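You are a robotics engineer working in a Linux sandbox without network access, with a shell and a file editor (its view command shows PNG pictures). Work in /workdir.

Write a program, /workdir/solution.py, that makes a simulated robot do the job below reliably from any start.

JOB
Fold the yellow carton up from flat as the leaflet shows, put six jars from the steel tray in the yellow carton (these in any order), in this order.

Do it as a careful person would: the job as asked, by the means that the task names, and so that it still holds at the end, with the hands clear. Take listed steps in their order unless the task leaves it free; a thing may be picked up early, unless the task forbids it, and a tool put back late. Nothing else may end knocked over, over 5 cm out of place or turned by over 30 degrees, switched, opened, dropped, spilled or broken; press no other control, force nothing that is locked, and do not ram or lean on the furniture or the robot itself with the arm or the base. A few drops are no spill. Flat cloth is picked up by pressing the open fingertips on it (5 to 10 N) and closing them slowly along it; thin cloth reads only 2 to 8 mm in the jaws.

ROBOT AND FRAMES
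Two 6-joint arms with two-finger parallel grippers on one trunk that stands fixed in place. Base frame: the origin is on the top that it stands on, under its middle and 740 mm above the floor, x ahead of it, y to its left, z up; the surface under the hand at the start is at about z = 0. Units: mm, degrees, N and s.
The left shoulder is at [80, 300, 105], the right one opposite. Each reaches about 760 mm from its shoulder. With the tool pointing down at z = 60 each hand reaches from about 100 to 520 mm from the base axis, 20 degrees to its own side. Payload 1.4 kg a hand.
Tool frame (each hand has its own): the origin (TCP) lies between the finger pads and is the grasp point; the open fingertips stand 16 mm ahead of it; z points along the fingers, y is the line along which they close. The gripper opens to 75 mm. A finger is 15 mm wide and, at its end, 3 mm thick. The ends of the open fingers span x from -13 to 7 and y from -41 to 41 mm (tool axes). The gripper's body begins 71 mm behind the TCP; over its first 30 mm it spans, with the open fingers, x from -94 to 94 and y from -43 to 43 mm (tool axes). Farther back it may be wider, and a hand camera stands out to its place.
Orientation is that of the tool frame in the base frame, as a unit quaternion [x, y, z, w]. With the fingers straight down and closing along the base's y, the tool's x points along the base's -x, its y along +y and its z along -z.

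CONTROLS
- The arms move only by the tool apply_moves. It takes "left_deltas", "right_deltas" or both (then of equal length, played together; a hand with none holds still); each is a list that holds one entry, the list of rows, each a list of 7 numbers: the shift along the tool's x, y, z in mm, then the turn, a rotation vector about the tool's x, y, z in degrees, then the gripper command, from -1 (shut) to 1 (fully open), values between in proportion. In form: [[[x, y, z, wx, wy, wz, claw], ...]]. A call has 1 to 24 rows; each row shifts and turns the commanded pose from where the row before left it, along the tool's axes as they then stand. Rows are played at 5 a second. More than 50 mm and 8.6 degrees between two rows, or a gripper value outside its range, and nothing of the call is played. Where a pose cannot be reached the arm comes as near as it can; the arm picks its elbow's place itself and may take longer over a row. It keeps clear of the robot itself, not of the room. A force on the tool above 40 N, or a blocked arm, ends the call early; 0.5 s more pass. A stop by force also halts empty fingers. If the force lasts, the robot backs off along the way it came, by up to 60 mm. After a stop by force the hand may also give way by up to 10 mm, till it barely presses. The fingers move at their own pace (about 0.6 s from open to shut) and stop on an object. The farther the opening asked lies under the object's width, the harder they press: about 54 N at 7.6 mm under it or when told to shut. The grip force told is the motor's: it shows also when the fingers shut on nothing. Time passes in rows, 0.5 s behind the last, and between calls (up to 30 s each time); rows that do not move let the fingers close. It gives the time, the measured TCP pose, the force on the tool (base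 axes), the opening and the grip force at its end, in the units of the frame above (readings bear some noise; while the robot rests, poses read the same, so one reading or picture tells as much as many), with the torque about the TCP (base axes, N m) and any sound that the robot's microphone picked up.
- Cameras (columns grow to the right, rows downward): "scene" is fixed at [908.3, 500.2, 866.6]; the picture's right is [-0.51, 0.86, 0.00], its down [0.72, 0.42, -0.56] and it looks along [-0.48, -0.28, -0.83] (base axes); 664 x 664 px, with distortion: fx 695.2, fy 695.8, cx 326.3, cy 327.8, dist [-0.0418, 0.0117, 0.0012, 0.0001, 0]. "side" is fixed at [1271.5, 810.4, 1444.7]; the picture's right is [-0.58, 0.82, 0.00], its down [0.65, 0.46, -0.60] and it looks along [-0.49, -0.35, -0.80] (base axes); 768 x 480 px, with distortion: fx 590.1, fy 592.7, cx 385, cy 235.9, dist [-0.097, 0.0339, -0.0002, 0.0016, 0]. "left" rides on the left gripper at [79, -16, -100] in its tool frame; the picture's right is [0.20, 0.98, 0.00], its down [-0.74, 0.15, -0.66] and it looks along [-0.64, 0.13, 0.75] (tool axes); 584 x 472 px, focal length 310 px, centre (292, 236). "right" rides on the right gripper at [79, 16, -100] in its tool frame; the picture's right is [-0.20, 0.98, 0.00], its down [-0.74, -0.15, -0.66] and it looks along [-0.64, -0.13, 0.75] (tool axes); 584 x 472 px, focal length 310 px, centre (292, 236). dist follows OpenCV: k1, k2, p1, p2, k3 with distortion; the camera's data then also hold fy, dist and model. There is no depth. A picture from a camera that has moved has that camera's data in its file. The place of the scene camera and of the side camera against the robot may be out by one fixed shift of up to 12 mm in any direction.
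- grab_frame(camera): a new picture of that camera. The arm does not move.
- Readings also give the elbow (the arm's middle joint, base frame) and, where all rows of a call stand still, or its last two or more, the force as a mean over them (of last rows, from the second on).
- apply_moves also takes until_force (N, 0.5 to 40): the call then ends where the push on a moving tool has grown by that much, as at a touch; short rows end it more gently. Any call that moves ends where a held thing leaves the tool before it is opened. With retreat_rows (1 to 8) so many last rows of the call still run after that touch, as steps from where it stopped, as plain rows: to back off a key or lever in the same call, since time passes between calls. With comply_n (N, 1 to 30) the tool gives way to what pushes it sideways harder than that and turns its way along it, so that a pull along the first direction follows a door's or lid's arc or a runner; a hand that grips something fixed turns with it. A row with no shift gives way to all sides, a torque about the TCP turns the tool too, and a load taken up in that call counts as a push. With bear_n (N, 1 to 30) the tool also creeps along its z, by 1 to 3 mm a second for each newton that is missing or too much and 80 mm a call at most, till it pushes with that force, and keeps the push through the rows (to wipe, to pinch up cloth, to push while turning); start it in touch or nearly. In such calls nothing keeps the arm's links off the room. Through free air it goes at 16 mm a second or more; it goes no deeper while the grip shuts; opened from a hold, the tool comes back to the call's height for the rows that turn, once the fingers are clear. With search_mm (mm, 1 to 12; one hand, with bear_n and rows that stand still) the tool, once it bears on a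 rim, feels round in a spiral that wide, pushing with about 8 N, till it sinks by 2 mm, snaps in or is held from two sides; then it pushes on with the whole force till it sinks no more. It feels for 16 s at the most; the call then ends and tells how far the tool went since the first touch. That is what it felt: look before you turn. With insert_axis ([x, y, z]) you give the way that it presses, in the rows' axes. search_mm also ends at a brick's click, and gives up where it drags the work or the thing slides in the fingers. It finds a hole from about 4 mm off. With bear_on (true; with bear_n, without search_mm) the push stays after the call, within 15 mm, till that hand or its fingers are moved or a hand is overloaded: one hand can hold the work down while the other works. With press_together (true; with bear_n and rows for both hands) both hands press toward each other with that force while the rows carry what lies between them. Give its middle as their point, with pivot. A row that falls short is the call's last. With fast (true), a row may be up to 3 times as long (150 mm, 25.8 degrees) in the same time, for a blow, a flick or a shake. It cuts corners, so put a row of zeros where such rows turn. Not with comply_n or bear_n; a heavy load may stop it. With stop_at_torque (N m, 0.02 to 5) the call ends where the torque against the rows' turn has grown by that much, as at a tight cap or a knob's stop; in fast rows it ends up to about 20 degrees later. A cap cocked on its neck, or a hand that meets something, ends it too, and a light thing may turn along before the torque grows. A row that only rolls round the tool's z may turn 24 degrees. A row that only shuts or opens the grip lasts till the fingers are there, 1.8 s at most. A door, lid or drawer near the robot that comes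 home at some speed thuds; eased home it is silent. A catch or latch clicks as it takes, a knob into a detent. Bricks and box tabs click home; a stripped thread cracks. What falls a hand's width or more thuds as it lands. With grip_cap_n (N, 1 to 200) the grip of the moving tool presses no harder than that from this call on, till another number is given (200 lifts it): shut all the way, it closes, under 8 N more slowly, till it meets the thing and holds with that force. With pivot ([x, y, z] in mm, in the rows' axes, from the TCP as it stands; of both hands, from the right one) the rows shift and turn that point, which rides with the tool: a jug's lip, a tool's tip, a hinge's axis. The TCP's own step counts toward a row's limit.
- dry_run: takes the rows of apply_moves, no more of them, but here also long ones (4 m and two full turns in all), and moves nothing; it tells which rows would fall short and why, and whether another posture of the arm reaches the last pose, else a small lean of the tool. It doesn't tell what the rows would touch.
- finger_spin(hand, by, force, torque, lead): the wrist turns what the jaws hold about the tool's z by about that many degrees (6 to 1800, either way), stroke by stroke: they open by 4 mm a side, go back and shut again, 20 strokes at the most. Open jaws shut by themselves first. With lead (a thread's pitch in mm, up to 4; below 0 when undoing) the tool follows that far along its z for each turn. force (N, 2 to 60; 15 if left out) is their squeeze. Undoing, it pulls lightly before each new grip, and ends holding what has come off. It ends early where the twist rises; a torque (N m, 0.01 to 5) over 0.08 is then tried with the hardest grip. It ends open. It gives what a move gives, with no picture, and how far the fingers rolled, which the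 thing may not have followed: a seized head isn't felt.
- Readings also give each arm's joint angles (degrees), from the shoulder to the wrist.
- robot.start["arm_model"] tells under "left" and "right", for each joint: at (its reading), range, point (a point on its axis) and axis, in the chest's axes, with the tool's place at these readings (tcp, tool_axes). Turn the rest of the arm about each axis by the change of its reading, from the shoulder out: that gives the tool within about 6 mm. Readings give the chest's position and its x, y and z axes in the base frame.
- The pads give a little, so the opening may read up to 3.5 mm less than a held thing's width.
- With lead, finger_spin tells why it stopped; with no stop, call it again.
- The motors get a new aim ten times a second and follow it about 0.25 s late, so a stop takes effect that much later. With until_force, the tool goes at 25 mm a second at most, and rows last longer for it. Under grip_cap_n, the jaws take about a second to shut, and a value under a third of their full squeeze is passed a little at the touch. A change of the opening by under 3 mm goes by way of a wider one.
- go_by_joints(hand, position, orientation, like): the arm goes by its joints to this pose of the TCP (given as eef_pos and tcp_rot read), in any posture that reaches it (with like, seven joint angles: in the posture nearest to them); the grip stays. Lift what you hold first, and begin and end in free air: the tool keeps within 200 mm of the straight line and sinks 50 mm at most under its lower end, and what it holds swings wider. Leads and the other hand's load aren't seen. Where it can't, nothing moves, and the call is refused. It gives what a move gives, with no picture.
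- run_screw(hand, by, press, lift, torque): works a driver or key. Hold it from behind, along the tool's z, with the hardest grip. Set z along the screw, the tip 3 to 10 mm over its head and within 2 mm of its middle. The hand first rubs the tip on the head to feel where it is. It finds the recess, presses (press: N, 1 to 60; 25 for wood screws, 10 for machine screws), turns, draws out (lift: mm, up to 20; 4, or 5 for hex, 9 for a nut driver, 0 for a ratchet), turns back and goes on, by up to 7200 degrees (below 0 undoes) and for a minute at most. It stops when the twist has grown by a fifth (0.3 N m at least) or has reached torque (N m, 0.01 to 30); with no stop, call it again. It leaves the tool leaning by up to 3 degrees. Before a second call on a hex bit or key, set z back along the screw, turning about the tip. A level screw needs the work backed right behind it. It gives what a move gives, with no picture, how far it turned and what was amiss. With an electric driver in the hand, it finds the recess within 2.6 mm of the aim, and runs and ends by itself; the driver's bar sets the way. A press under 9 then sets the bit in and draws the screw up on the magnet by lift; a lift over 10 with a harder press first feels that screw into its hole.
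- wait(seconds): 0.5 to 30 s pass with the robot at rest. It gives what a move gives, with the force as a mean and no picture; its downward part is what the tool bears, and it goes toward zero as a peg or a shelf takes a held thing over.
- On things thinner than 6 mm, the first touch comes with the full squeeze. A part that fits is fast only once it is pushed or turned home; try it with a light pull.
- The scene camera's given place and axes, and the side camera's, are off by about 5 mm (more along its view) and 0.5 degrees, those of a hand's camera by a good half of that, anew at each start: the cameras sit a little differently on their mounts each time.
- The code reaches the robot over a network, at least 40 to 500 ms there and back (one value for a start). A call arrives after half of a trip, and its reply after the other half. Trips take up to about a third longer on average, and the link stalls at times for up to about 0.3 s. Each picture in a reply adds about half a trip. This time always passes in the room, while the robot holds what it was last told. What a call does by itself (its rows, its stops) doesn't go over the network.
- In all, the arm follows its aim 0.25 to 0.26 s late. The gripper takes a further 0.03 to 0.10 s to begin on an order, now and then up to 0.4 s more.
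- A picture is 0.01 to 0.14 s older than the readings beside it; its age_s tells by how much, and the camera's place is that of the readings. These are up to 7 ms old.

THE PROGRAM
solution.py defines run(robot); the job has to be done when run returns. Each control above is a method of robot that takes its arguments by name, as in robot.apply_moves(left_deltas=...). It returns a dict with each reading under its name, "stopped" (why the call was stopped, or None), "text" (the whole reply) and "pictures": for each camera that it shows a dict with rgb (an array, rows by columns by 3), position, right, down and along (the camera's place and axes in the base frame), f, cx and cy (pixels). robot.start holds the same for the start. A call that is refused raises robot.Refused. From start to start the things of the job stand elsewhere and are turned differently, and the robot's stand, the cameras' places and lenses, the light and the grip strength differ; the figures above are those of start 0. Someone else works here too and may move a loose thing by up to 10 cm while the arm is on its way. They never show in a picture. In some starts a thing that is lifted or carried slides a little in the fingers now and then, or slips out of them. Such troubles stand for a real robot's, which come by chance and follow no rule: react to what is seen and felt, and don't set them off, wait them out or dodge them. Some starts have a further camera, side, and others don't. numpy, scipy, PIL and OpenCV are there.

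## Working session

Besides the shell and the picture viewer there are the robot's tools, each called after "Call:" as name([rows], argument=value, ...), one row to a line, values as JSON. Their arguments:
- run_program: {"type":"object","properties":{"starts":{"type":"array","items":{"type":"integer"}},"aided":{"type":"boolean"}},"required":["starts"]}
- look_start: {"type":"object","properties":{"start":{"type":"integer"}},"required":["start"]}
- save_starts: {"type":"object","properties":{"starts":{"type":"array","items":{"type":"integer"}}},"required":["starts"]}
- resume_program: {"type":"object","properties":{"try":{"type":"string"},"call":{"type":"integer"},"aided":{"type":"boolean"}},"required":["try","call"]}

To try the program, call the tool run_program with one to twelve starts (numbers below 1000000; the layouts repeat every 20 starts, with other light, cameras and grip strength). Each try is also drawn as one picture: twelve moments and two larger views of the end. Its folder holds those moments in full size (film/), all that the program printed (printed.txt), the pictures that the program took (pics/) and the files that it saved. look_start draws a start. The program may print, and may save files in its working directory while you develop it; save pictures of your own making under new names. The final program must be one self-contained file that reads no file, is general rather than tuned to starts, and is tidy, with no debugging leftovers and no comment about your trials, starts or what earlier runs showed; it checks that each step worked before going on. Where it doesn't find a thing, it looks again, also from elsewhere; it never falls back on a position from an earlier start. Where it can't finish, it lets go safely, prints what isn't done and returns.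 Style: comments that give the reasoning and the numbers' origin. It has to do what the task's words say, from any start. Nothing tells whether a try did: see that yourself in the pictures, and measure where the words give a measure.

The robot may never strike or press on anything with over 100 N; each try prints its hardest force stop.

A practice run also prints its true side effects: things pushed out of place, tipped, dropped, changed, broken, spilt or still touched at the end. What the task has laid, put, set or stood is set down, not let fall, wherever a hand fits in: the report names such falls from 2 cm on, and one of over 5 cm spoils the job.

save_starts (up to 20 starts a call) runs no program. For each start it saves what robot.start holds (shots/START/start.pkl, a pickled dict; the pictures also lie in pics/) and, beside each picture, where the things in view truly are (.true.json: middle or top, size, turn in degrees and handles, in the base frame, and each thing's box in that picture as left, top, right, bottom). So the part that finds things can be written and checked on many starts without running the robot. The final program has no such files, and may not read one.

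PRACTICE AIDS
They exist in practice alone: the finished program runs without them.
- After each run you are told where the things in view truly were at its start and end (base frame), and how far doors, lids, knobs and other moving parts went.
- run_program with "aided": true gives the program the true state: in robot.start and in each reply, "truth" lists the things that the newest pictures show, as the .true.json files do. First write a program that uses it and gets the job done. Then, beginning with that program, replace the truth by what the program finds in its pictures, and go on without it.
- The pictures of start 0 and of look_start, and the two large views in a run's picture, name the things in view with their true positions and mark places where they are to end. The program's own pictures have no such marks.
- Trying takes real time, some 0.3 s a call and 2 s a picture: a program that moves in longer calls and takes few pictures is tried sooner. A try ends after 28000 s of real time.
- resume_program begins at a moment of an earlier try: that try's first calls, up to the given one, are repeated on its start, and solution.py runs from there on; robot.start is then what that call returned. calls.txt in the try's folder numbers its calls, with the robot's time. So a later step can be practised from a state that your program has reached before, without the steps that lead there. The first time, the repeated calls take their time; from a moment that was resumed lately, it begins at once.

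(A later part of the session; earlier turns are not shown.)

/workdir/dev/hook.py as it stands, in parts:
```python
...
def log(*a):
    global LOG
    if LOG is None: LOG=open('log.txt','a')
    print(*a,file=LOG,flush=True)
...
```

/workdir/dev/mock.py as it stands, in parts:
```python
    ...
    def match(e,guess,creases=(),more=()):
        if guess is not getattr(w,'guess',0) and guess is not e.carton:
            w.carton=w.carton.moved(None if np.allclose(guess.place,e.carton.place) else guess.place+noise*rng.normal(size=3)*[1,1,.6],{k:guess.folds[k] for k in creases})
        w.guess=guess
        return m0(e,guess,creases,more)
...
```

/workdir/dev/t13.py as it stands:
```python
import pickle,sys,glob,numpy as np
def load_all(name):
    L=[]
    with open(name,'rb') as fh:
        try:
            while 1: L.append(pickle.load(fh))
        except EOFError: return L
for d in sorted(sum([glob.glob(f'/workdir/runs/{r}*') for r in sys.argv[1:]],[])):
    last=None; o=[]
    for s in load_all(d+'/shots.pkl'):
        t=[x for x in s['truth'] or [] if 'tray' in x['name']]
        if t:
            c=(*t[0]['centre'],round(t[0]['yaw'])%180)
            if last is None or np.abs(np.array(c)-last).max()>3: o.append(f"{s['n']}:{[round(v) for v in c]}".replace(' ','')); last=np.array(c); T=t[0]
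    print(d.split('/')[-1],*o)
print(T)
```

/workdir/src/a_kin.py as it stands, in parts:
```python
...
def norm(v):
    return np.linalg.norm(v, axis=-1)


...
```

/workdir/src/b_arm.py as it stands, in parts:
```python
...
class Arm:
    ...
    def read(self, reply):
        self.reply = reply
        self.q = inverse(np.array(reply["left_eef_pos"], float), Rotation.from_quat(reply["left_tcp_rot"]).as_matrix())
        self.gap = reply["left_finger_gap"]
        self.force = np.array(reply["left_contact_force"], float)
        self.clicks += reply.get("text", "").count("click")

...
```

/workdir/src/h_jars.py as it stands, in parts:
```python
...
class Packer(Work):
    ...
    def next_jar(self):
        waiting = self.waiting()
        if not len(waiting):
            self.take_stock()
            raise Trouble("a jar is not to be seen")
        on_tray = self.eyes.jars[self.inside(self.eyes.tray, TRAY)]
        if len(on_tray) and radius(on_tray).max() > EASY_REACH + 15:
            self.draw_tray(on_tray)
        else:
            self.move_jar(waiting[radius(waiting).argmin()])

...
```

Call:
run_program(starts=[0,3,4,8,13,14,15,19], aided=true)

```text
start 0: the program ran to its end; ended at 696 s after 333 calls; force stops 0; side effects: none; picture: runs/031_start0/film.png
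truly, at the start (base frame, mm): yellow carton middle [294.0, 211.0, 2.0], turned -158.0 degrees; jar middle [773.0, 209.0, 54.0], turned -154.0 degrees; jar middle [687.0, 199.0, 54.0], turned -170.0 degrees; jar middle [763.0, 296.0, 54.0], turned -162.0 degrees; jar middle [677.0, 286.0, 54.0], turned -179.0 degrees; jar middle [697.0, 112.0, 54.0], turned -165.0 degrees; jar middle [783.0, 122.0, 54.0], turned 173.0 degrees; yellow carton left outer wall middle [440.0, 270.0, 2.0], turned to 0.0 degrees (shut 90.0, open 0.0); yellow carton left wall top middle [467.0, 281.0, 2.0], turned to 0.0 degrees (shut 90.0, open 0.0); yellow carton left front ear middle [407.0, 382.0, 2.0], turned to 0.0 degrees (shut 90.0, open 0.0); yellow carton left inner wall middle [495.0, 292.0, 2.0], turned to 0.0 degrees (shut 90.0, open 0.0); yellow carton front wall middle [249.0, 320.0, 2.0], turned to 0.0 degrees (shut 90.0, open 0.0); yellow carton left back ear middle [495.0, 166.0, 2.0], turned to 0.0 degrees (shut 90.0, open 0.0); leaflet middle [344.0, -99.0, 133.0], turned -178.0 degrees; yellow carton back wall middle [338.0, 101.0, 2.0], turned to 0.0 degrees (shut 90.0, open 0.0); yellow carton right outer wall middle [148.0, 151.0, 2.0], turned to 0.0 degrees (shut 90.0, open 0.0)
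truly, at the end (base frame, mm): yellow carton middle [344.0, 218.0, 2.0], turned 75.0 degrees; jar middle [297.0, 232.0, 53.0], turned 160.0 degrees; yellow carton inside top [340.0, 219.0, 3.0], turned 75.0 degrees; jar middle [312.0, 303.0, 53.0], turned -131.0 degrees; jar middle [278.0, 159.0, 53.0], turned 138.0 degrees; jar middle [380.0, 210.0, 53.0], turned -158.0 degrees; jar middle [395.0, 285.0, 53.0], turned 132.0 degrees; jar middle [674.0, 220.0, 30.0], turned 168.0 degrees; yellow carton back wall middle [254.0, 243.0, 28.0], turned to 86.1 degrees (shut 90.0, open 0.0); leaflet middle [344.0, -99.0, 133.0], turned -178.0 degrees; yellow carton right back ear middle [327.0, 355.0, 30.0], turned to 89.7 degrees (shut 90.0, open 0.0); yellow carton right wall top middle [377.0, 342.0, 55.0], turned to 80.5 degrees (shut 90.0, open 0.0); yellow carton left back ear middle [261.0, 109.0, 30.0], turned to 89.7 degrees (shut 90.0, open 0.0); yellow carton right inner wall middle [376.0, 338.0, 30.0], turned to 98.6 degrees (shut 90.0, open 0.0); yellow carton left wall top middle [310.0, 95.0, 55.0], turned to 81.7 degrees (shut 90.0, open 0.0); yellow carton right outer wall middle [378.0, 345.0, 28.0], turned to 89.5 degrees (shut 90.0, open 0.0)
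truly, parts that move: yellow carton left outer wall turns from 90 (shut) to 0 (open) degrees: 0 at the start, 0 to 94.4 on the way, 89.5 at the end; yellow carton left wall top turns from 90 (shut) to 0 (open) degrees: 0 at the start, 0 to 96.5 on the way, 81.7 at the end; yellow carton left front ear turns from 90 (shut) to 0 (open) degrees: 0 at the start, -1.2 to 154.7 on the way, 89.7 at the end; yellow carton left inner wall turns from 90 (shut) to 0 (open) degrees: 0 at the start, 0 to 112.4 on the way, 97.5 at the end; yellow carton front wall turns from 90 (shut) to 0 (open) degrees: 0 at the start, 0 to 135.1 on the way, 86.1 at the end; yellow carton left back ear turns from 90 (shut) to 0 (open) degrees: 0 at the start, -1.1 to 151.1 on the way, 89.7 at the end; yellow carton back wall turns from 90 (shut) to 0 (open) degrees: 0 at the start, -0.1 to 135.2 on the way, 86.1 at the end; yellow carton right outer wall turns from 90 (shut) to 0 (open) degrees: 0 at the start, 0 to 92.9 on the way, 89.5 at the end

start 3: the program ran to its end; ended at 557 s after 241 calls; force stops 0; side effects: none; picture: runs/031_start3/film.png
truly, at the start (base frame, mm): yellow carton middle [315.0, 213.0, 2.0], turned -161.0 degrees; jar middle [757.0, 192.0, 54.0], turned 8.0 degrees; yellow carton inside top [316.0, 210.0, 3.0], turned -161.0 degrees; jar middle [664.0, 272.0, 54.0], turned -9.0 degrees; jar middle [750.0, 279.0, 54.0], turned 13.0 degrees; jar middle [765.0, 104.0, 54.0], turned -1.0 degrees; jar middle [672.0, 184.0, 54.0], turned 24.0 degrees; jar middle [680.0, 96.0, 54.0], turned 16.0 degrees; yellow carton left outer wall middle [464.0, 264.0, 2.0], turned to 0.0 degrees (shut 90.0, open 0.0); yellow carton left front ear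 middle [438.0, 378.0, 2.0], turned to 0.0 degrees (shut 90.0, open 0.0); yellow carton left wall top middle [493.0, 273.0, 2.0], turned to 0.0 degrees (shut 90.0, open 0.0); yellow carton left inner wall middle [520.0, 282.0, 2.0], turned to 0.0 degrees (shut 90.0, open 0.0); yellow carton front wall middle [277.0, 325.0, 2.0], turned to 0.0 degrees (shut 90.0, open 0.0); leaflet middle [394.0, -113.0, 133.0], turned 173.0 degrees; yellow carton left back ear middle [512.0, 157.0, 2.0], turned to 0.0 degrees (shut 90.0, open 0.0); yellow carton back wall middle [353.0, 101.0, 2.0], turned to 0.0 degrees (shut 90.0, open 0.0)
truly, at the end (base frame, mm): yellow carton middle [318.0, 200.0, 2.0], turned 76.0 degrees; jar middle [294.0, 285.0, 53.0], turned -15.0 degrees; yellow carton inside top [314.0, 201.0, 3.0], turned 76.0 degrees; jar middle [276.0, 208.0, 53.0], turned 8.0 degrees; jar middle [255.0, 134.0, 53.0], turned -19.0 degrees; jar middle [371.0, 265.0, 53.0], turned -30.0 degrees; jar middle [336.0, 114.0, 53.0], turned 14.0 degrees; jar middle [354.0, 189.0, 53.0], turned 2.0 degrees; leaflet middle [394.0, -113.0, 133.0], turned 173.0 degrees; yellow carton right back ear middle [298.0, 336.0, 30.0], turned to 89.7 degrees (shut 90.0, open 0.0); yellow carton back wall middle [227.0, 222.0, 28.0], turned to 86.1 degrees (shut 90.0, open 0.0); yellow carton right wall top middle [348.0, 324.0, 55.0], turned to 80.1 degrees (shut 90.0, open 0.0); yellow carton right inner wall middle [347.0, 320.0, 30.0], turned to 99.0 degrees (shut 90.0, open 0.0); yellow carton right outer wall middle [349.0, 327.0, 28.0], turned to 89.5 degrees (shut 90.0, open 0.0); yellow carton right front ear middle [398.0, 312.0, 28.0], turned to 89.7 degrees (shut 90.0, open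 0.0); yellow carton left back ear middle [238.0, 88.0, 30.0], turned to 89.7 degrees (shut 90.0, open 0.0)
truly, parts that move: yellow carton left outer wall turns from 90 (shut) to 0 (open) degrees: 0 at the start, 0 to 93.2 on the way, 89.5 at the end; yellow carton left front ear turns from 90 (shut) to 0 (open) degrees: 0 at the start, -2.5 to 152.3 on the way, 89.7 at the end; yellow carton left wall top turns from 90 (shut) to 0 (open) degrees: 0 at the start, -0.3 to 97.7 on the way, 80.5 at the end; yellow carton left inner wall turns from 90 (shut) to 0 (open) degrees: 0 at the start, 0 to 112.6 on the way, 98.6 at the end; yellow carton front wall turns from 90 (shut) to 0 (open) degrees: 0 at the start, 0 to 136.4 on the way, 87.7 at the end; yellow carton left back ear turns from 90 (shut) to 0 (open) degrees: 0 at the start, -0.8 to 155.4 on the way, 89.7 at the end; yellow carton back wall turns from 90 (shut) to 0 (open) degrees: 0 at the start, -0.1 to 137.9 on the way, 86.1 at the end; yellow carton right outer wall turns from 90 (shut) to 0 (open) degrees: 0 at the start, 0 to 92.3 on the way, 89.5 at the end

start 4: the program ran to its end; ended at 517 s after 238 calls; force stops 0; side effects: none; picture: runs/031_start4/film.png
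truly, at the start (base frame, mm): yellow carton middle [285.0, 172.0, 2.0], turned -171.0 degrees; jar middle [694.0, 274.0, 54.0], turned -164.0 degrees; yellow carton inside top [286.0, 168.0, 3.0], turned -171.0 degrees; jar middle [702.0, 186.0, 54.0], turned -156.0 degrees; jar middle [616.0, 179.0, 54.0], turned -172.0 degrees; jar middle [710.0, 99.0, 54.0], turned 171.0 degrees; jar middle [624.0, 91.0, 54.0], turned -167.0 degrees; jar middle [608.0, 267.0, 54.0], turned 179.0 degrees; yellow carton left front ear middle [433.0, 315.0, 2.0], turned to 0.0 degrees (shut 90.0, open 0.0); yellow carton left outer wall middle [441.0, 198.0, 2.0], turned to 0.0 degrees (shut 90.0, open 0.0); yellow carton left wall top middle [470.0, 203.0, 2.0], turned to 0.0 degrees (shut 90.0, open 0.0); yellow carton left inner wall middle [499.0, 208.0, 2.0], turned to 0.0 degrees (shut 90.0, open 0.0); yellow carton front wall middle [266.0, 289.0, 2.0], turned to 0.0 degrees (shut 90.0, open 0.0); leaflet middle [351.0, -98.0, 133.0], turned 177.0 degrees; yellow carton left back ear middle [471.0, 85.0, 2.0], turned to 0.0 degrees (shut 90.0, open 0.0); yellow carton back wall middle [305.0, 55.0, 2.0], turned to 0.0 degrees (shut 90.0, open 0.0)
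truly, at the end (base frame, mm): yellow carton middle [353.0, 218.0, 2.0], turned 75.0 degrees; jar middle [307.0, 231.0, 53.0], turned 167.0 degrees; yellow carton inside top [349.0, 219.0, 3.0], turned 75.0 degrees; jar middle [332.0, 304.0, 53.0], turned -114.0 degrees; jar middle [286.0, 156.0, 53.0], turned 171.0 degrees; jar middle [391.0, 210.0, 53.0], turned -168.0 degrees; jar middle [409.0, 280.0, 53.0], turned -99.0 degrees; jar middle [371.0, 132.0, 53.0], turned -166.0 degrees; leaflet middle [351.0, -98.0, 133.0], turned 177.0 degrees; yellow carton back wall middle [264.0, 243.0, 28.0], turned to 87.2 degrees (shut 90.0, open 0.0); yellow carton right back ear middle [338.0, 355.0, 29.0], turned to 89.7 degrees (shut 90.0, open 0.0); yellow carton right wall top middle [387.0, 341.0, 55.0], turned to 80.2 degrees (shut 90.0, open 0.0); yellow carton right inner wall middle [386.0, 338.0, 30.0], turned to 98.9 degrees (shut 90.0, open 0.0); yellow carton right outer wall middle [388.0, 344.0, 28.0], turned to 89.5 degrees (shut 90.0, open 0.0); yellow carton left back ear middle [270.0, 108.0, 29.0], turned to 89.7 degrees (shut 90.0, open 0.0); yellow carton right front ear middle [437.0, 327.0, 30.0], turned to 89.7 degrees (shut 90.0, open 0.0)
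truly, parts that move: yellow carton left front ear turns from 90 (shut) to 0 (open) degrees: 0 at the start, -2.9 to 153 on the way, 89.7 at the end; yellow carton left outer wall turns from 90 (shut) to 0 (open) degrees: 0 at the start, 0 to 93.2 on the way, 89.5 at the end; yellow carton left wall top turns from 90 (shut) to 0 (open) degrees: 0 at the start, 0 to 96 on the way, 80.5 at the end; yellow carton left inner wall turns from 90 (shut) to 0 (open) degrees: 0 at the start, 0 to 107.8 on the way, 98.6 at the end; yellow carton front wall turns from 90 (shut) to 0 (open) degrees: 0 at the start, 0 to 136.7 on the way, 86.1 at the end; yellow carton left back ear turns from 90 (shut) to 0 (open) degrees: 0 at the start, -4.6 to 152.6 on the way, 89.7 at the end; yellow carton back wall turns from 90 (shut) to 0 (open) degrees: 0 at the start, -0.1 to 137.9 on the way, 87.2 at the end; yellow carton right outer wall turns from 90 (shut) to 0 (open) degrees: 0 at the start, -0.2 to 91.7 on the way, 89.5 at the end

start 8: the program ran to its end; ended at 513 s after 242 calls; force stops 1, the hardest at 40 N; side effects: none; picture: runs/031_start8/film.png
truly, at the start (base frame, mm): yellow carton middle [293.0, 197.0, 2.0], turned 179.0 degrees; jar middle [710.0, 294.0, 54.0], turned 161.0 degrees; yellow carton inside top [293.0, 193.0, 3.0], turned 179.0 degrees; jar middle [794.0, 275.0, 54.0], turned 178.0 degrees; jar middle [755.0, 104.0, 54.0], turned 153.0 degrees; jar middle [691.0, 208.0, 54.0], turned 170.0 degrees; jar middle [775.0, 189.0, 54.0], turned -174.0 degrees; jar middle [671.0, 123.0, 54.0], turned 175.0 degrees; yellow carton left front ear middle [464.0, 311.0, 2.0], turned to 0.0 degrees (shut 90.0, open 0.0); yellow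 carton front wall middle [295.0, 315.0, 2.0], turned to 0.0 degrees (shut 90.0, open 0.0); yellow carton left outer wall middle [450.0, 194.0, 2.0], turned to 0.0 degrees (shut 90.0, open 0.0); yellow carton left wall top middle [480.0, 194.0, 2.0], turned to 0.0 degrees (shut 90.0, open 0.0); leaflet middle [362.0, -116.0, 133.0], turned -178.0 degrees; yellow carton left inner wall middle [510.0, 193.0, 2.0], turned to 0.0 degrees (shut 90.0, open 0.0); yellow carton left back ear middle [460.0, 77.0, 2.0], turned to 0.0 degrees (shut 90.0, open 0.0); yellow carton back wall middle [291.0, 79.0, 2.0], turned to 0.0 degrees (shut 90.0, open 0.0)
truly, at the end (base frame, mm): yellow carton middle [348.0, 217.0, 2.0], turned 89.0 degrees; jar middle [297.0, 296.0, 53.0], turned -174.0 degrees; yellow carton inside top [344.0, 217.0, 3.0], turned 89.0 degrees; jar middle [300.0, 220.0, 53.0], turned 177.0 degrees; jar middle [301.0, 146.0, 53.0], turned 131.0 degrees; jar middle [385.0, 293.0, 53.0], turned 161.0 degrees; jar middle [381.0, 143.0, 53.0], turned 180.0 degrees; jar middle [382.0, 219.0, 53.0], turned -174.0 degrees; leaflet middle [362.0, -116.0, 133.0], turned -178.0 degrees; yellow carton right back ear middle [298.0, 345.0, 30.0], turned to 89.7 degrees (shut 90.0, open 0.0); yellow carton back wall middle [255.0, 218.0, 28.0], turned to 86.0 degrees (shut 90.0, open 0.0); yellow carton right wall top middle [350.0, 345.0, 55.0], turned to 80.4 degrees (shut 90.0, open 0.0); yellow carton right outer wall middle [350.0, 348.0, 28.0], turned to 89.5 degrees (shut 90.0, open 0.0); yellow carton right inner wall middle [350.0, 341.0, 30.0], turned to 98.7 degrees (shut 90.0, open 0.0); yellow carton right front ear middle [402.0, 344.0, 30.0], turned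 to 89.7 degrees (shut 90.0, open 0.0); yellow carton left back ear middle [295.0, 90.0, 30.0], turned to 89.7 degrees (shut 90.0, open 0.0)
truly, parts that move: yellow carton left front ear turns from 90 (shut) to 0 (open) degrees: 0 at the start, -1.3 to 149.7 on the way, 89.7 at the end; yellow carton front wall turns from 90 (shut) to 0 (open) degrees: 0 at the start, 0 to 135.3 on the way, 86 at the end; yellow carton left outer wall turns from 90 (shut) to 0 (open) degrees: 0 at the start, 0 to 94.3 on the way, 89.5 at the end; yellow carton left wall top turns from 90 (shut) to 0 (open) degrees: 0 at the start, 0 to 96.4 on the way, 81.4 at the end; yellow carton left inner wall turns from 90 (shut) to 0 (open) degrees: 0 at the start, 0 to 113 on the way, 97.8 at the end; yellow carton left back ear turns from 90 (shut) to 0 (open) degrees: 0 at the start, -1.2 to 151.8 on the way, 89.7 at the end; yellow carton back wall turns from 90 (shut) to 0 (open) degrees: 0 at the start, -0.1 to 136.2 on the way, 86 at the end; yellow carton right outer wall turns from 90 (shut) to 0 (open) degrees: 0 at the start, -0.1 to 90.5 on the way, 89.5 at the end

start 13: the program ran to its end; ended at 605 s after 231 calls; force stops 0; side effects: none; picture: runs/031_start13/film.png
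truly, at the start (base frame, mm): yellow carton middle [359.0, 233.0, 2.0], turned -166.0 degrees; jar middle [788.0, 121.0, 54.0], turned 171.0 degrees; yellow carton inside top [360.0, 229.0, 3.0], turned -166.0 degrees; jar middle [780.0, 209.0, 54.0], turned -156.0 degrees; jar middle [772.0, 296.0, 54.0], turned -164.0 degrees; jar middle [686.0, 289.0, 54.0], turned 179.0 degrees; jar middle [702.0, 114.0, 54.0], turned -167.0 degrees; jar middle [694.0, 201.0, 54.0], turned -172.0 degrees; yellow carton front wall middle [329.0, 347.0, 2.0], turned to 0.0 degrees (shut 90.0, open 0.0); yellow carton left outer wall middle [511.0, 272.0, 2.0], turned to 0.0 degrees (shut 90.0, open 0.0); yellow carton left front ear middle [494.0, 388.0, 2.0], turned to 0.0 degrees (shut 90.0, open 0.0); yellow carton left wall top middle [540.0, 279.0, 2.0], turned to 0.0 degrees (shut 90.0, open 0.0); yellow carton left inner wall middle [569.0, 287.0, 2.0], turned to 0.0 degrees (shut 90.0, open 0.0); yellow carton back wall middle [388.0, 118.0, 2.0], turned to 0.0 degrees (shut 90.0, open 0.0); leaflet middle [389.0, -91.0, 133.0], turned -179.0 degrees; yellow carton left back ear middle [551.0, 162.0, 2.0], turned to 0.0 degrees (shut 90.0, open 0.0)
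truly, at the end (base frame, mm): yellow carton middle [337.0, 206.0, 2.0], turned 82.0 degrees; jar middle [290.0, 213.0, 53.0], turned -155.0 degrees; yellow carton inside top [333.0, 207.0, 3.0], turned 82.0 degrees; jar middle [301.0, 291.0, 53.0], turned 172.0 degrees; jar middle [279.0, 137.0, 53.0], turned 170.0 degrees; jar middle [381.0, 278.0, 53.0], turned 151.0 degrees; jar middle [358.0, 128.0, 53.0], turned -148.0 degrees; jar middle [371.0, 203.0, 53.0], turned 155.0 degrees; leaflet middle [389.0, -91.0, 133.0], turned -179.0 degrees; yellow carton right back ear middle [304.0, 340.0, 30.0], turned to 89.7 degrees (shut 90.0, open 0.0); yellow carton back wall middle [245.0, 219.0, 28.0], turned to 86.1 degrees (shut 90.0, open 0.0); yellow carton right wall top middle [355.0, 333.0, 55.0], turned to 80.2 degrees (shut 90.0, open 0.0); yellow carton right inner wall middle [354.0, 329.0, 30.0], turned to 98.9 degrees (shut 90.0, open 0.0); yellow carton right outer wall middle [355.0, 336.0, 28.0], turned to 89.5 degrees (shut 90.0, open 0.0); yellow carton right front ear middle [406.0, 326.0, 30.0], turned to 89.7 degrees (shut 90.0, open 0.0); yellow carton left back ear middle [269.0, 87.0, 30.0], turned to 89.7 degrees (shut 90.0, open 0.0)
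truly, parts that move: yellow carton front wall turns from 90 (shut) to 0 (open) degrees: 0 at the start, 0 to 135.9 on the way, 86 at the end; yellow carton left outer wall turns from 90 (shut) to 0 (open) degrees: 0 at the start, 0 to 92.7 on the way, 89.5 at the end; yellow carton left front ear turns from 90 (shut) to 0 (open) degrees: 0 at the start, -1.2 to 152.5 on the way, 89.7 at the end; yellow carton left wall top turns from 90 (shut) to 0 (open) degrees: 0 at the start, 0 to 97.8 on the way, 81.7 at the end; yellow carton left inner wall turns from 90 (shut) to 0 (open) degrees: 0 at the start, 0 to 107.4 on the way, 97.4 at the end; yellow carton back wall turns from 90 (shut) to 0 (open) degrees: 0 at the start, -0.1 to 140.3 on the way, 86.1 at the end; yellow carton left back ear turns from 90 (shut) to 0 (open) degrees: 0 at the start, -8.4 to 150.9 on the way, 89.7 at the end; yellow carton right outer wall turns from 90 (shut) to 0 (open) degrees: 0 at the start, 0 to 92.1 on the way, 89.5 at the end

start 14: the program ran to its end; ended at 631 s after 256 calls; force stops 0; side effects: none; picture: runs/031_start14/film.png
truly, at the start (base frame, mm): yellow carton middle [296.0, 192.0, 2.0], turned -177.0 degrees; jar middle [773.0, 90.0, 54.0], turned 176.0 degrees; yellow carton inside top [297.0, 188.0, 3.0], turned -177.0 degrees; jar middle [673.0, 162.0, 54.0], turned -167.0 degrees; jar middle [658.0, 249.0, 54.0], turned -176.0 degrees; jar middle [743.0, 264.0, 54.0], turned -159.0 degrees; jar middle [688.0, 76.0, 54.0], turned -162.0 degrees; jar middle [758.0, 177.0, 54.0], turned -151.0 degrees; yellow carton left front ear middle [458.0, 319.0, 2.0], turned to 0.0 degrees (shut 90.0, open 0.0); yellow carton front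 wall middle [290.0, 310.0, 2.0], turned to 0.0 degrees (shut 90.0, open 0.0); yellow carton left outer wall middle [454.0, 201.0, 2.0], turned to 0.0 degrees (shut 90.0, open 0.0); yellow carton left wall top middle [484.0, 203.0, 2.0], turned to 0.0 degrees (shut 90.0, open 0.0); yellow carton left inner wall middle [513.0, 205.0, 2.0], turned to 0.0 degrees (shut 90.0, open 0.0); leaflet middle [330.0, -89.0, 133.0], turned -176.0 degrees; yellow carton left back ear middle [472.0, 86.0, 2.0], turned to 0.0 degrees (shut 90.0, open 0.0); yellow carton back wall middle [303.0, 74.0, 2.0], turned to 0.0 degrees (shut 90.0, open 0.0)
truly, at the end (base frame, mm): yellow carton middle [323.0, 212.0, 2.0], turned 75.0 degrees; jar middle [275.0, 229.0, 53.0], turned -145.0 degrees; yellow carton inside top [319.0, 213.0, 3.0], turned 75.0 degrees; jar middle [307.0, 298.0, 53.0], turned -134.0 degrees; jar middle [262.0, 147.0, 53.0], turned 171.0 degrees; jar middle [353.0, 205.0, 53.0], turned -166.0 degrees; jar middle [380.0, 278.0, 53.0], turned -155.0 degrees; jar middle [334.0, 131.0, 53.0], turned -165.0 degrees; yellow carton back wall middle [234.0, 236.0, 28.0], turned to 87.5 degrees (shut 90.0, open 0.0); yellow carton right back ear middle [307.0, 349.0, 29.0], turned to 89.7 degrees (shut 90.0, open 0.0); leaflet middle [330.0, -90.0, 133.0], turned -176.0 degrees; yellow carton right wall top middle [356.0, 335.0, 55.0], turned to 80.3 degrees (shut 90.0, open 0.0); yellow carton right inner wall middle [355.0, 332.0, 30.0], turned to 98.8 degrees (shut 90.0, open 0.0); yellow carton right outer wall middle [357.0, 339.0, 28.0], turned to 89.5 degrees (shut 90.0, open 0.0); yellow carton right front ear middle [406.0, 322.0, 30.0], turned to 89.7 degrees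 (shut 90.0, open 0.0); yellow carton left back ear middle [241.0, 102.0, 29.0], turned to 89.7 degrees (shut 90.0, open 0.0)
truly, parts that move: yellow carton left front ear turns from 90 (shut) to 0 (open) degrees: 0 at the start, -12.3 to 150.4 on the way, 89.7 at the end; yellow carton front wall turns from 90 (shut) to 0 (open) degrees: 0 at the start, 0 to 142.1 on the way, 86.1 at the end; yellow carton left outer wall turns from 90 (shut) to 0 (open) degrees: 0 at the start, 0 to 93.2 on the way, 89.5 at the end; yellow carton left wall top turns from 90 (shut) to 0 (open) degrees: 0 at the start, 0 to 97.2 on the way, 81.3 at the end; yellow carton left inner wall turns from 90 (shut) to 0 (open) degrees: 0 at the start, 0 to 110.2 on the way, 97.8 at the end; yellow carton left back ear turns from 90 (shut) to 0 (open) degrees: 0 at the start, -0.9 to 153 on the way, 89.7 at the end; yellow carton back wall turns from 90 (shut) to 0 (open) degrees: 0 at the start, -0.1 to 138.5 on the way, 87.5 at the end; yellow carton right outer wall turns from 90 (shut) to 0 (open) degrees: 0 at the start, -0.1 to 91.5 on the way, 89.5 at the end

start 15: the program ran to its end; ended at 543 s after 253 calls; force stops 0; side effects: none; picture: runs/031_start15/film.png
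truly, at the start (base frame, mm): yellow carton middle [288.0, 236.0, 2.0], turned -180.0 degrees; jar middle [710.0, 135.0, 54.0], turned -161.0 degrees; yellow carton inside top [288.0, 232.0, 3.0], turned -180.0 degrees; jar middle [624.0, 47.0, 54.0], turned -172.0 degrees; jar middle [624.0, 135.0, 54.0], turned -177.0 degrees; jar middle [710.0, 47.0, 54.0], turned 166.0 degrees; jar middle [624.0, 223.0, 54.0], turned 174.0 degrees; jar middle [710.0, 223.0, 54.0], turned -169.0 degrees; yellow carton left outer wall middle [445.0, 237.0, 2.0], turned to 0.0 degrees (shut 90.0, open 0.0); yellow carton left front ear middle [456.0, 354.0, 2.0], turned to 0.0 degrees (shut 90.0, open 0.0); yellow carton left wall top middle [475.0, 237.0, 2.0], turned to 0.0 degrees (shut 90.0, open 0.0); yellow carton front wall middle [287.0, 354.0, 2.0], turned to 0.0 degrees (shut 90.0, open 0.0); yellow carton left inner wall middle [505.0, 237.0, 2.0], turned to 0.0 degrees (shut 90.0, open 0.0); leaflet middle [380.0, -115.0, 133.0], turned 180.0 degrees; yellow carton left back ear middle [457.0, 120.0, 2.0], turned to 0.0 degrees (shut 90.0, open 0.0); yellow carton back wall middle [288.0, 118.0, 2.0], turned to 0.0 degrees (shut 90.0, open 0.0)
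truly, at the end (base frame, mm): yellow carton middle [318.0, 216.0, 2.0], turned 90.0 degrees; jar middle [267.0, 295.0, 53.0], turned 166.0 degrees; yellow carton inside top [314.0, 216.0, 3.0], turned 90.0 degrees; jar middle [264.0, 221.0, 53.0], turned 174.0 degrees; jar middle [266.0, 145.0, 53.0], turned 173.0 degrees; jar middle [352.0, 295.0, 53.0], turned 156.0 degrees; jar middle [348.0, 144.0, 53.0], turned -145.0 degrees; jar middle [713.0, 36.0, 54.0], turned 171.0 degrees; leaflet middle [379.0, -121.0, 133.0], turned 178.0 degrees; yellow carton right back ear middle [266.0, 344.0, 30.0], turned to 89.7 degrees (shut 90.0, open 0.0); yellow carton right wall top middle [318.0, 344.0, 55.0], turned to 80.2 degrees (shut 90.0, open 0.0); yellow carton right outer wall middle [318.0, 347.0, 28.0], turned to 89.5 degrees (shut 90.0, open 0.0); yellow carton right inner wall middle [318.0, 340.0, 30.0], turned to 98.9 degrees (shut 90.0, open 0.0); yellow carton back wall middle [224.0, 216.0, 28.0], turned to 86.0 degrees (shut 90.0, open 0.0); yellow carton right front ear middle [370.0, 344.0, 30.0], turned to 89.7 degrees (shut 90.0, open 0.0); yellow carton left back ear middle [266.0, 88.0, 30.0], turned to 89.7 degrees (shut 90.0, open 0.0)
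truly, parts that move: yellow carton left outer wall turns from 90 (shut) to 0 (open) degrees: 0 at the start, -0.1 to 94 on the way, 89.5 at the end; yellow carton left front ear turns from 90 (shut) to 0 (open) degrees: 0 at the start, -0.8 to 155.1 on the way, 89.7 at the end; yellow carton left wall top turns from 90 (shut) to 0 (open) degrees: 0 at the start, 0 to 96.8 on the way, 80.1 at the end; yellow carton front wall turns from 90 (shut) to 0 (open) degrees: 0 at the start, 0 to 134.9 on the way, 86 at the end; yellow carton left inner wall turns from 90 (shut) to 0 (open) degrees: 0 at the start, 0 to 108.8 on the way, 99 at the end; yellow carton left back ear turns from 90 (shut) to 0 (open) degrees: 0 at the start, -2.3 to 147.6 on the way, 89.7 at the end; yellow carton back wall turns from 90 (shut) to 0 (open) degrees: 0 at the start, -0.1 to 140.2 on the way, 86 at the end; yellow carton right outer wall turns from 90 (shut) to 0 (open) degrees: 0 at the start, 0 to 92.2 on the way, 89.5 at the end

start 19: the program ran to its end; ended at 517 s after 234 calls; force stops 0; side effects: none; picture: runs/031_start19/film.png
truly, at the start (base frame, mm): yellow carton middle [309.0, 224.0, 2.0], turned 170.0 degrees; jar middle [770.0, 9.0, 54.0], turned -16.0 degrees; yellow carton inside top [308.0, 220.0, 3.0], turned 170.0 degrees; jar middle [785.0, 96.0, 54.0], turned -7.0 degrees; jar middle [801.0, 182.0, 54.0], turned -2.0 degrees; jar middle [685.0, 24.0, 54.0], turned 1.0 degrees; jar middle [716.0, 197.0, 54.0], turned -24.0 degrees; jar middle [701.0, 110.0, 54.0], turned 9.0 degrees; yellow carton front wall middle [329.0, 340.0, 2.0], turned to 0.0 degrees (shut 90.0, open 0.0); yellow carton left front ear middle [495.0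, 310.0, 2.0], turned to 0.0 degrees (shut 90.0, open 0.0); yellow carton left outer wall middle [464.0, 197.0, 2.0], turned to 0.0 degrees (shut 90.0, open 0.0); yellow carton left wall top middle [493.0, 192.0, 2.0], turned to 0.0 degrees (shut 90.0, open 0.0); yellow carton left inner wall middle [522.0, 187.0, 2.0], turned to 0.0 degrees (shut 90.0, open 0.0); leaflet middle [382.0, -86.0, 133.0], turned -180.0 degrees; yellow carton back wall middle [288.0, 107.0, 2.0], turned to 0.0 degrees (shut 90.0, open 0.0); yellow carton left back ear middle [455.0, 80.0, 2.0], turned to 0.0 degrees (shut 90.0, open 0.0)
truly, at the end (base frame, mm): yellow carton middle [339.0, 213.0, 2.0], turned 90.0 degrees; jar middle [287.0, 287.0, 53.0], turned -24.0 degrees; yellow carton inside top [335.0, 213.0, 3.0], turned 90.0 degrees; jar middle [287.0, 215.0, 53.0], turned -4.0 degrees; jar middle [288.0, 141.0, 53.0], turned -8.0 degrees; jar middle [371.0, 293.0, 53.0], turned -30.0 degrees; jar middle [369.0, 137.0, 53.0], turned 16.0 degrees; jar middle [370.0, 212.0, 53.0], turned 12.0 degrees; yellow carton right back ear middle [288.0, 341.0, 30.0], turned to 89.7 degrees (shut 90.0, open 0.0); leaflet middle [382.0, -86.0, 133.0], turned -180.0 degrees; yellow carton right wall top middle [340.0, 341.0, 55.0], turned to 80.0 degrees (shut 90.0, open 0.0); yellow carton back wall middle [246.0, 214.0, 28.0], turned to 86.1 degrees (shut 90.0, open 0.0); yellow carton right outer wall middle [340.0, 344.0, 28.0], turned to 89.5 degrees (shut 90.0, open 0.0); yellow carton right inner wall middle [340.0, 337.0, 30.0], turned to 99.1 degrees (shut 90.0, open 0.0); yellow carton right front ear middle [391.0, 341.0, 30.0], turned to 89.7 degrees (shut 90.0, open 0.0);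 yellow carton left back ear middle [287.0, 86.0, 30.0], turned to 89.7 degrees (shut 90.0, open 0.0)
truly, parts that move: yellow carton front wall turns from 90 (shut) to 0 (open) degrees: 0 at the start, 0 to 135.6 on the way, 86.1 at the end; yellow carton left front ear turns from 90 (shut) to 0 (open) degrees: 0 at the start, -1.5 to 154.2 on the way, 89.7 at the end; yellow carton left outer wall turns from 90 (shut) to 0 (open) degrees: 0 at the start, 0 to 94.1 on the way, 89.5 at the end; yellow carton left wall top turns from 90 (shut) to 0 (open) degrees: 0 at the start, 0 to 97.2 on the way, 80.3 at the end; yellow carton left inner wall turns from 90 (shut) to 0 (open) degrees: 0 at the start, -0.2 to 114.1 on the way, 98.8 at the end; yellow carton back wall turns from 90 (shut) to 0 (open) degrees: 0 at the start, -0.1 to 136.9 on the way, 86.1 at the end; yellow carton left back ear turns from 90 (shut) to 0 (open) degrees: 0 at the start, -1 to 153.7 on the way, 89.7 at the end; yellow carton right outer wall turns from 90 (shut) to 0 (open) degrees: 0 at the start, 0 to 92.6 on the way, 89.5 at the end
```

```bash
cd /workdir; ./S; python3 dev/t13.py 031 | head -8; grep -h "jars" runs/031_start0/log.txt | grep "\[(\[" | head -2 | cut -c1-330
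```

```text
031_start0  w18 P18 P24 w38 C38 e53 e61 C61 e76 e84 C84 l99 C99 l114 C114 k129 C129** k151 C151** FOLDED C173 T180 j187 j199 j211 j221 j229 j237!(a jar has been moved) j244!(a jar has been moved) j251!(a jar has been moved) j258 j266!(a jar has been moved) j273 j285 R318 ck', 1665), ('until', 1296)] Trouble('not all six jars are in the carton (a jar is not to be seen)') real 1244 cpu 96
031_start13  w18 P18 w32 C32 e47 e55 C55 e70 e78 l86 C86 l101 C101 k116 C116** k138 C138** FOLDED C161 T168 j175 j183 j191 j199 j207 j215 R223 DONE real 1035 cpu 67
031_start14  w18 P18 w32 C32 e47 e55 C55 e70 e78 C78 l92 C92 l107 C107 k123 C123** k148 C148 k170** FOLDED C181 T188 j195!(a jar has been moved) j200 j208 j216 j224 j232 j240 R248 DONE real 1097 cpu 77
031_start15  w18 P18 w32 C32 e47 e55 C55 e70 e78 e83 l92 C92 l107 C107 k123 C123** k146 C146** FOLDED T177 j183 j191 j199 j207 j217 j225!(a jar is out of reach) j227!(a jar is out of reach) j229!(a jar is out of reach) j231!(a jar is out of reach) j233!(a jar is out of reach) j235!(a jar is out of reach) j237!(a jar is out of reach) j239!(a jar is out of reach) j241!(a jar is out of reach) j243!(a jar is out of reach) R245 pack', 1665), ('until', 1296)] Trouble('not all six jars are in the carton (a jar is out of reach)') real 1005 cpu 75
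031_start19  w18 P18 w31 C31 e47 e55 C55 e70 e78 l86 C86 l101 C101 k116 C116** k138 C138** FOLDED T161 j168 j176 j184 j192 j200 j208 R216 R225 DONE real 945 cpu 70
031_start3  w18 P18 P24 w38 C38 e53 e61 C61 e76 e84 l92 C92 l107 C107 k123 C123** k147 C147** FOLDED C172 T179 j185 j193 j201 j209 j217 j225 R233 DONE real 1004 cpu 70
031_start4  w18 P18 w32 C32 e49 e57 e65 C65 e80 l88 C88 l103 C103 k119 C119** k142 C142** FOLDED C165 T172 j179 j187 j195 j203 j213 j221 R229 DONE real 945 cpu 69
031_start8  w18 P18# w32 C32 e47 e55 C55 e70 e78 l86 C86 l101 C101 k117 C117** k147 C147** FOLDED T172 j178 j186 j194 T202 j210 j218 j226 R234 DONE real 953 cpu 67
031_start0 183:[730,204,7,7] 187:[607,173,7,178] 328:[721,206,7,8]
031_start13 171:[737,205,7,5] 175:[612,177,7,176] 229:[731,198,7,2]
031_start14 191:[715,170,7,10] 195:[614,209,7,12] 254:[715,189,7,6]
031_start15 179:[667,135,7,0] 183:[602,230,7,3] 251:[664,118,7,5]
031_start19 163:[743,103,7,170] 168:[630,242,7,1] 223:[747,183,7,163] 231:[755,80,7,167]
031_start3 181:[715,188,7,5] 185:[612,163,7,178] 239:[710,186,7,1]
031_start4 38:[659,183,7,5] 179:[617,171,7,4] 236:[668,190,7,6]
031_start8 174:[733,199,7,167] 178:[642,220,7,170] 208:[618,223,7,169] 240:[721,207,7,171]
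  195 see [347,219,255]  sh1.00 j5 moved[1,0,0] 0.3s err[1,1,0] e+-:-6 jars [648,86][0,2] [652,173][1,2] [563,89][1,2] [300,233][2,1] [664,272][1,0][([615.0, 207.0, 30.0], 90)]
  197 see [347,219,255]  sh1.00 j5 moved[0,0,0] 0.4s err[1,1,0] e+-:-6 jars [648,86][0,2] [652,173][1,2] [563,89][1,2] [299,233][1,1] [664,272][1,0][([615.0, 207.0, 30.0], 90)]
```

```bash
cd /workdir && f(){ sed 's/| \[[-0-9,]*\]\( z[0-9]*\)\?\( T[0-9]*\)\?\( [weoti][+-]*[0-9]*\)*//'; }; ./L 0 183 199 420 | f | cut -c1-260; echo; ./L 15 217 226 400 | f | cut -c1-250;  ./L 8 18 24 300 | f
```

```text
184 431s shove [531,160,21] e[48,-2,30] f[5,0,5] g0.3 
185 432s shove [518,159,21] e[47,-1,28] f[6,1,5] g0.3 
186 434s shove [526,161,63] e[2,2,-3] f[-6,3,-4] g0.3 
 187 see [345,219,255] sh0.90 j6 moved[-1,0,0] 0.3s err[0,1,0] e++:-6 jars [570,264][0,1] [648,86][0,2] [651,173][0,2] [655,261][-1,1] [566,176][1,1] [566,89][3,1]
 tray [609,175,87] packed 0
>> move_jar [570,264] @187 cpu66
 plan tilt 25 slot [305,230,87] top 160 0.1s
188 438s move_jar [543,265,170] e[3,-1,-2] f[-6,0,-3] g74.6 
190 439s move_jar [557,264,118] e[3,-1,-2] f[5,0,3] g74.6 
191 442s move_jar [570,263,93] e[3,-1,4] f[-3,1,0] g50.1 
192 445s move_jar [309,228,160] e[4,-2,-1] f[4,1,2] g50.1 
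193 447s move_jar [300,230,89] e[6,-4,9] f[2,0,10] g50.1 
194 449s move_jar [281,234,162] e[3,-2,-2] f[0,0,-3] g66.5 
 195 see [347,219,255] sh1.00 j5 moved[1,0,0] 0.3s err[1,1,0] e+-:-6 jars [648,86][0,2] [652,173][1,2] [563,89][1,2] [300,233][2,1] [664,272][1,0][([615.0, 207.0, 30.0], 90)]
196 452s go [114,392,144] e[3,-1,2] f[1,0,1] g74.9 
 197 see [347,219,255] sh1.00 j5 moved[0,0,0] 0.4s err[1,1,0] e+-:-6 jars [648,86][0,2] [652,173][1,2] [563,89][1,2] [299,233][1,1] [664,272][1,0][([615.0, 207.0, 30.0], 90)]
198 456s go [188,276,211] e[3,-3,-1] f[0,1,-1] g74.9 
 199 see [347,219,255] sh1.00 j5 moved[0,0,0] 0.4s err[2,1,0] e+-:-6 jars [648,86][0,2] [652,173][1,2] [563,89][1,2] [300,233][2,1] [664,272][1,0][([615.0, 207.0, 30.0], 90)]
 tray [609,175,87] packed 1
>> move_jar [563,89] @199 cpu68
 plan tilt 30 slot [327,305,87] top 160 0.1s

 217 see [330,216,-90] sh1.00 j6 moved[0,0,0] 0.4s err[2,-2,0] jars [655,234][1,1] [660,148][2,2] [364,296][3,-1] [280,296][3,-1] [277,222][3,-1] [279,147][3,0]
 tray [613,232,93] packed 4
>> move_jar [655,234] @217 cpu62
 plan tilt 40 slot [372,139,87] top 160 0.2s
218 488s move_jar [605,239,162] e[-5,-1,1] f[-11,1,-4] g74.8 
220 490s move_jar [630,236,118] e[-2,-1,4] f[-5,1,-1] g74.8 
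221 492s move_jar [657,235,84] e[-1,-1,-1] f[0,0,1] g49.0 
222 495s move_jar [372,139,154] e[-1,1,-2] f[4,-2,1] g49.0 
223 497s move_jar [360,144,76] e[-3,3,1] f[-1,1,3] g49.0 
224 500s move_jar [327,139,141] e[-1,1,-4] f[3,-1,0] g66.3 
 225 see [330,216,-90] sh1.00 j6 moved[0,0,0] 0.4s err[2,-2,0] jars [660,148][2,2] [364,149][7,3] [364,296][3,-1] [281,296][4,-1] [278,223][4,0] [279,147][4,0]
 tray [613,232,93] packed 5
>> move_jar [660,148] @225 cpu63
 TROUBLE plan_jar a jar is out of reach
226 502s withdraw [326,140,141] e[-1,1,-1] f[0,0,0] g75.0 
 18 see [301,194,-1] sh0.98 j6 moved[0,0,0] 0.4s err[8,-3,0] 
SURVEY [301.2 194.4 -1.3] off [ 8.2 -2.6 -0. ] zero [-0.1 -1.1 1.5 -3.5 -0.6 2.6] [-0.4 -0.1 3.5] {'left': array([ 3.2, 2. , -1.1, -0.6, 0.1, -0.1]), 'scene': array([ -2.2, 8.8, -10.6, 0.1, 0.1, 0.2])} edge 373 leaf [ 357.8 -125.7 2.3] tray [742. 194.9 78. ] 6 6.2s
>> raise_wall w+ @18 cpu8
>> push @18 cpu8
 shove [188,52,0] [246,148,0]
19 32s shove [189,47,58] e[1,-1,4] f[3,-3,2] g0.0  
 20 see [301,194,-1] sh1.00 j6 moved[0,0,0] 0.4s err[0,0,0] 
21 34s shove [189,48,21] e[-60,-116,11] f[0,1,-1] g0.0  stops so far: 1, the hardest at 40 N STOP 6 the force on the tool passed its limit at 40 N (the readings are from after the 
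22 36s shove [265,172,18] e[3,-13,8] f[-2,-2,2] g0.0  stops so far: 1, the hardest at 40 N
23 38s shove [261,167,61] e[-1,1,-2] f[-2,0,-3] g0.0  stops so far: 1, the hardest at 40 N
 24 see [365,304,-7] sh0.99 j6 moved[-3,21,-2] 0.3s err[1,0,0] 
 style 69 cost [340.]
```

```bash
cd /workdir && cat > dev/t16.py <<'E'
# jumps of jars/carton between pictures, by truth
import pickle,sys,glob,numpy as np
exec(open('/workdir/dev/t13.py').read().split('for d in')[0])
for d in sorted(sum([glob.glob(f'/workdir/runs/{r}*') for r in sys.argv[1:]],[])):
    known=[]; o=[]; steps=[(int(l.split('@')[1].split()[0]),l.split()[1]) for l in open(d+'/log.txt') if l.startswith('>>')]
    for s in load_all(d+'/shots.pkl'):
        step=([x[1] for x in steps if x[0]<s['n']] or ['-'])[-1]
        new=[t for t in s['truth'] or [] if t['name']=='jar' and all(np.linalg.norm(np.array(t['centre'])-k)>4 for k in known)]
        known+=[np.array(t['centre']) for t in new]
        new=[t for t in new if t['centre'][0]>440 or t['tilt']>3]
        if new and step!='-' and not(step=='draw_tray' and len(new)>0 and all(t['tilt']<3 for t in new)): o.append(f"{s['n']}{step[:4]}:"+','.join(f"{[round(v) for v in t['centre']]}t{t['tilt']}".replace(' ','') for t in new))
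    print(d.split('/')[-1],*o)
E
python3 dev/t16.py 029 030 031 | cut -c1-330
```

```text
029_start1
029_start11
029_start12
029_start2
029_start4
029_start5
029_start6 175move:[587,240,54]t0
029_start8
030_start10
030_start11
030_start2 189move:[543,130,54]t0
030_start4
030_start5
030_start7
030_start8
030_start9 172draw:[587,321,56]t6,[585,232,54]t0,[668,324,54]t0,[589,145,54]t0,[675,148,54]t0,[671,236,54]t0 317retu:[671,321,54]t0 332retu:[674,318,54]t0 348retu:[733,160,54]t0 355retu:[766,161,54]t0
031_start0 189move:[601,225,30]t90,[662,271,54]t0 195move:[615,207,30]t90 219move:[587,182,30]t90 281move:[552,200,30]t90 328retu:[674,220,30]t90
031_start13 177move:[566,175,54]t0
031_start14 197move:[559,278,54]t0
031_start15 251retu:[713,36,54]t0
031_start19
031_start3 187move:[570,161,54]t0
031_start4 181move:[575,165,54]t0
031_start8 180move:[605,226,54]t0
```

```bash
cd /workdir && python3 - <<'E'
import glob,re
for d in sorted(glob.glob('runs/029*')+glob.glob('runs/03*')):
    L=[l.split() for l in open(d+'/log.txt') if ' move_jar [' in l and l[0].isdigit()]
    g=lambda l:float([x for x in l if re.fullmatch(r'g[\d.]+',x)][0][1:]); z=lambda l:eval(l[3])[2]
    o=[]
    for i in range(1,len(L)-2):
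        if g(L[i-1])>70 and g(L[i])<60:
            j=i
            while j+1<len(L) and g(L[j+1])<60: j+=1
            o.append(f'{z(L[i])}>{z(L[j])}'+('' if abs(g(L[i])-g(L[j]))<.5 else f'g{g(L[i])}/{g(L[j])}'))
    c=[re.search(r'\| (\[\S+\])',l)[1] for l in open(d+'/log.txt') if re.match(r'\d+ \d+s (touch|go)',l) and '| [' in l and int(l.split()[0])<18]
    print(d[5:],*o,'blank',c[0] if c else '',*(set(c)-{c[0]} if c else ''))
E
cat runs/03[01]*/log.txt | grep -o "heard: [a-z ,]*\|left the tool.\{0,60\}" | sort | uniq -c
```

```text
029_start1 94>90 93>90 86>81 91>87 90>85 93>87 blank [283,186,1]
029_start11 blank [290,155,8]
029_start12 87>80 84>79 87>80 84>77 84>76 88>79 blank [310,212,-6]
029_start2 blank [304,216,6]
029_start4 blank [285,172,9]
029_start5 blank [280,232,16]
029_start6 88>82 85>80 83>81 88>82 88>83 90>83 blank [347,211,21]
029_start8 blank [293,197,-1]
030_start10 88>82 87>80 86>83 88>81 91>85 91>85 blank [358,188,3]
030_start11 90>87 92>88 90>86 86>82 92>86 91>83 blank [290,155,8]
030_start2 97>92 86>82 85>81 87>82 88>83 88>83 blank [304,216,6]
030_start4 blank [285,172,9]
030_start5 90>87 86>84 87>85 90>86 86>83 94>89 blank [280,232,16]
030_start7 86>79 89>81 89>81 86>78 88>81 89>79 blank [376,190,4]
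030_start8 blank [293,197,-1]
030_start9 87>82 92>85 88>82 89>83 88>81 blank [331,206,8]
031_start0 93>89 87>83 88>84 84>84 84>84 79>79 87>83 90>85 blank [294,211,22]
031_start13 93>88 89>85 90>85 86>82 86>82 90>84 blank [359,233,14]
031_start14 89>83 96>90 99>91 83>81 87>80 91>83 blank [296,192,3]
031_start15 87>80 84>80 86>79 87>79 84>76 blank [288,236,0]
031_start19 87>83 87>81 86>80 89>81 88>81 90>82 blank [309,224,-10]
031_start3 90>88 94>91 87>85 84>82 86>83 91>87 blank [315,213,19]
031_start4 91>86 93>86 86>81 86>80 84>78 89>81 blank [285,172,9]
031_start8 84>80 92>84 86>80 89>83 88>82 91>84 blank [293,197,-1]
     28 heard: click, click
     17 left the tool; the commanded pose is now the measured one
```

```bash
cd /workdir && python3 - <<'E'
import pickle,cv2,numpy as np
exec(open('/workdir/dev/t13.py').read().split('for d in')[0])
S=load_all('runs/031_start0/shots.pkl'); ims=[]
for n in (197,237,286,330):
    s=[s for s in S if s['n']>=n and s['cam']=='scene'][0]; im=cv2.imdecode(s['pic']['rgb'],1); p=s['pic']
    l=(np.array([600,190,30])-p['position'])@np.column_stack([p[k] for k in('right','down','along')]); u,v=(l[:2]/l[2]*p['f']+[p['cx'],p['cy']]).astype(int)
    im=cv2.copyMakeBorder(im,200,200,200,200,0); ims.append(cv2.resize(im[v+60:v+340,u+60:u+340],(420,420)))
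    print(s['n'],[(t['centre'],t['yaw'],t['size']) for t in s['truth'] if t['name']=='jar' and t['tilt']>3],np.round(p['position']))
cv2.imwrite('v/lying.png',np.hstack(ims))
E
```

```text
197 [([615.0, 207.0, 30.0], 127.0, [52.0, 52.0, 100.0])] [908. 500. 867.]
237 [([587.0, 182.0, 30.0], 152.0, [52.0, 52.0, 100.0])] [908. 500. 867.]
287 [([552.0, 200.0, 30.0], 157.0, [52.0, 52.0, 100.0])] [908. 500. 867.]
331 [([674.0, 220.0, 30.0], 168.0, [52.0, 52.0, 100.0])] [908. 500. 867.]
```

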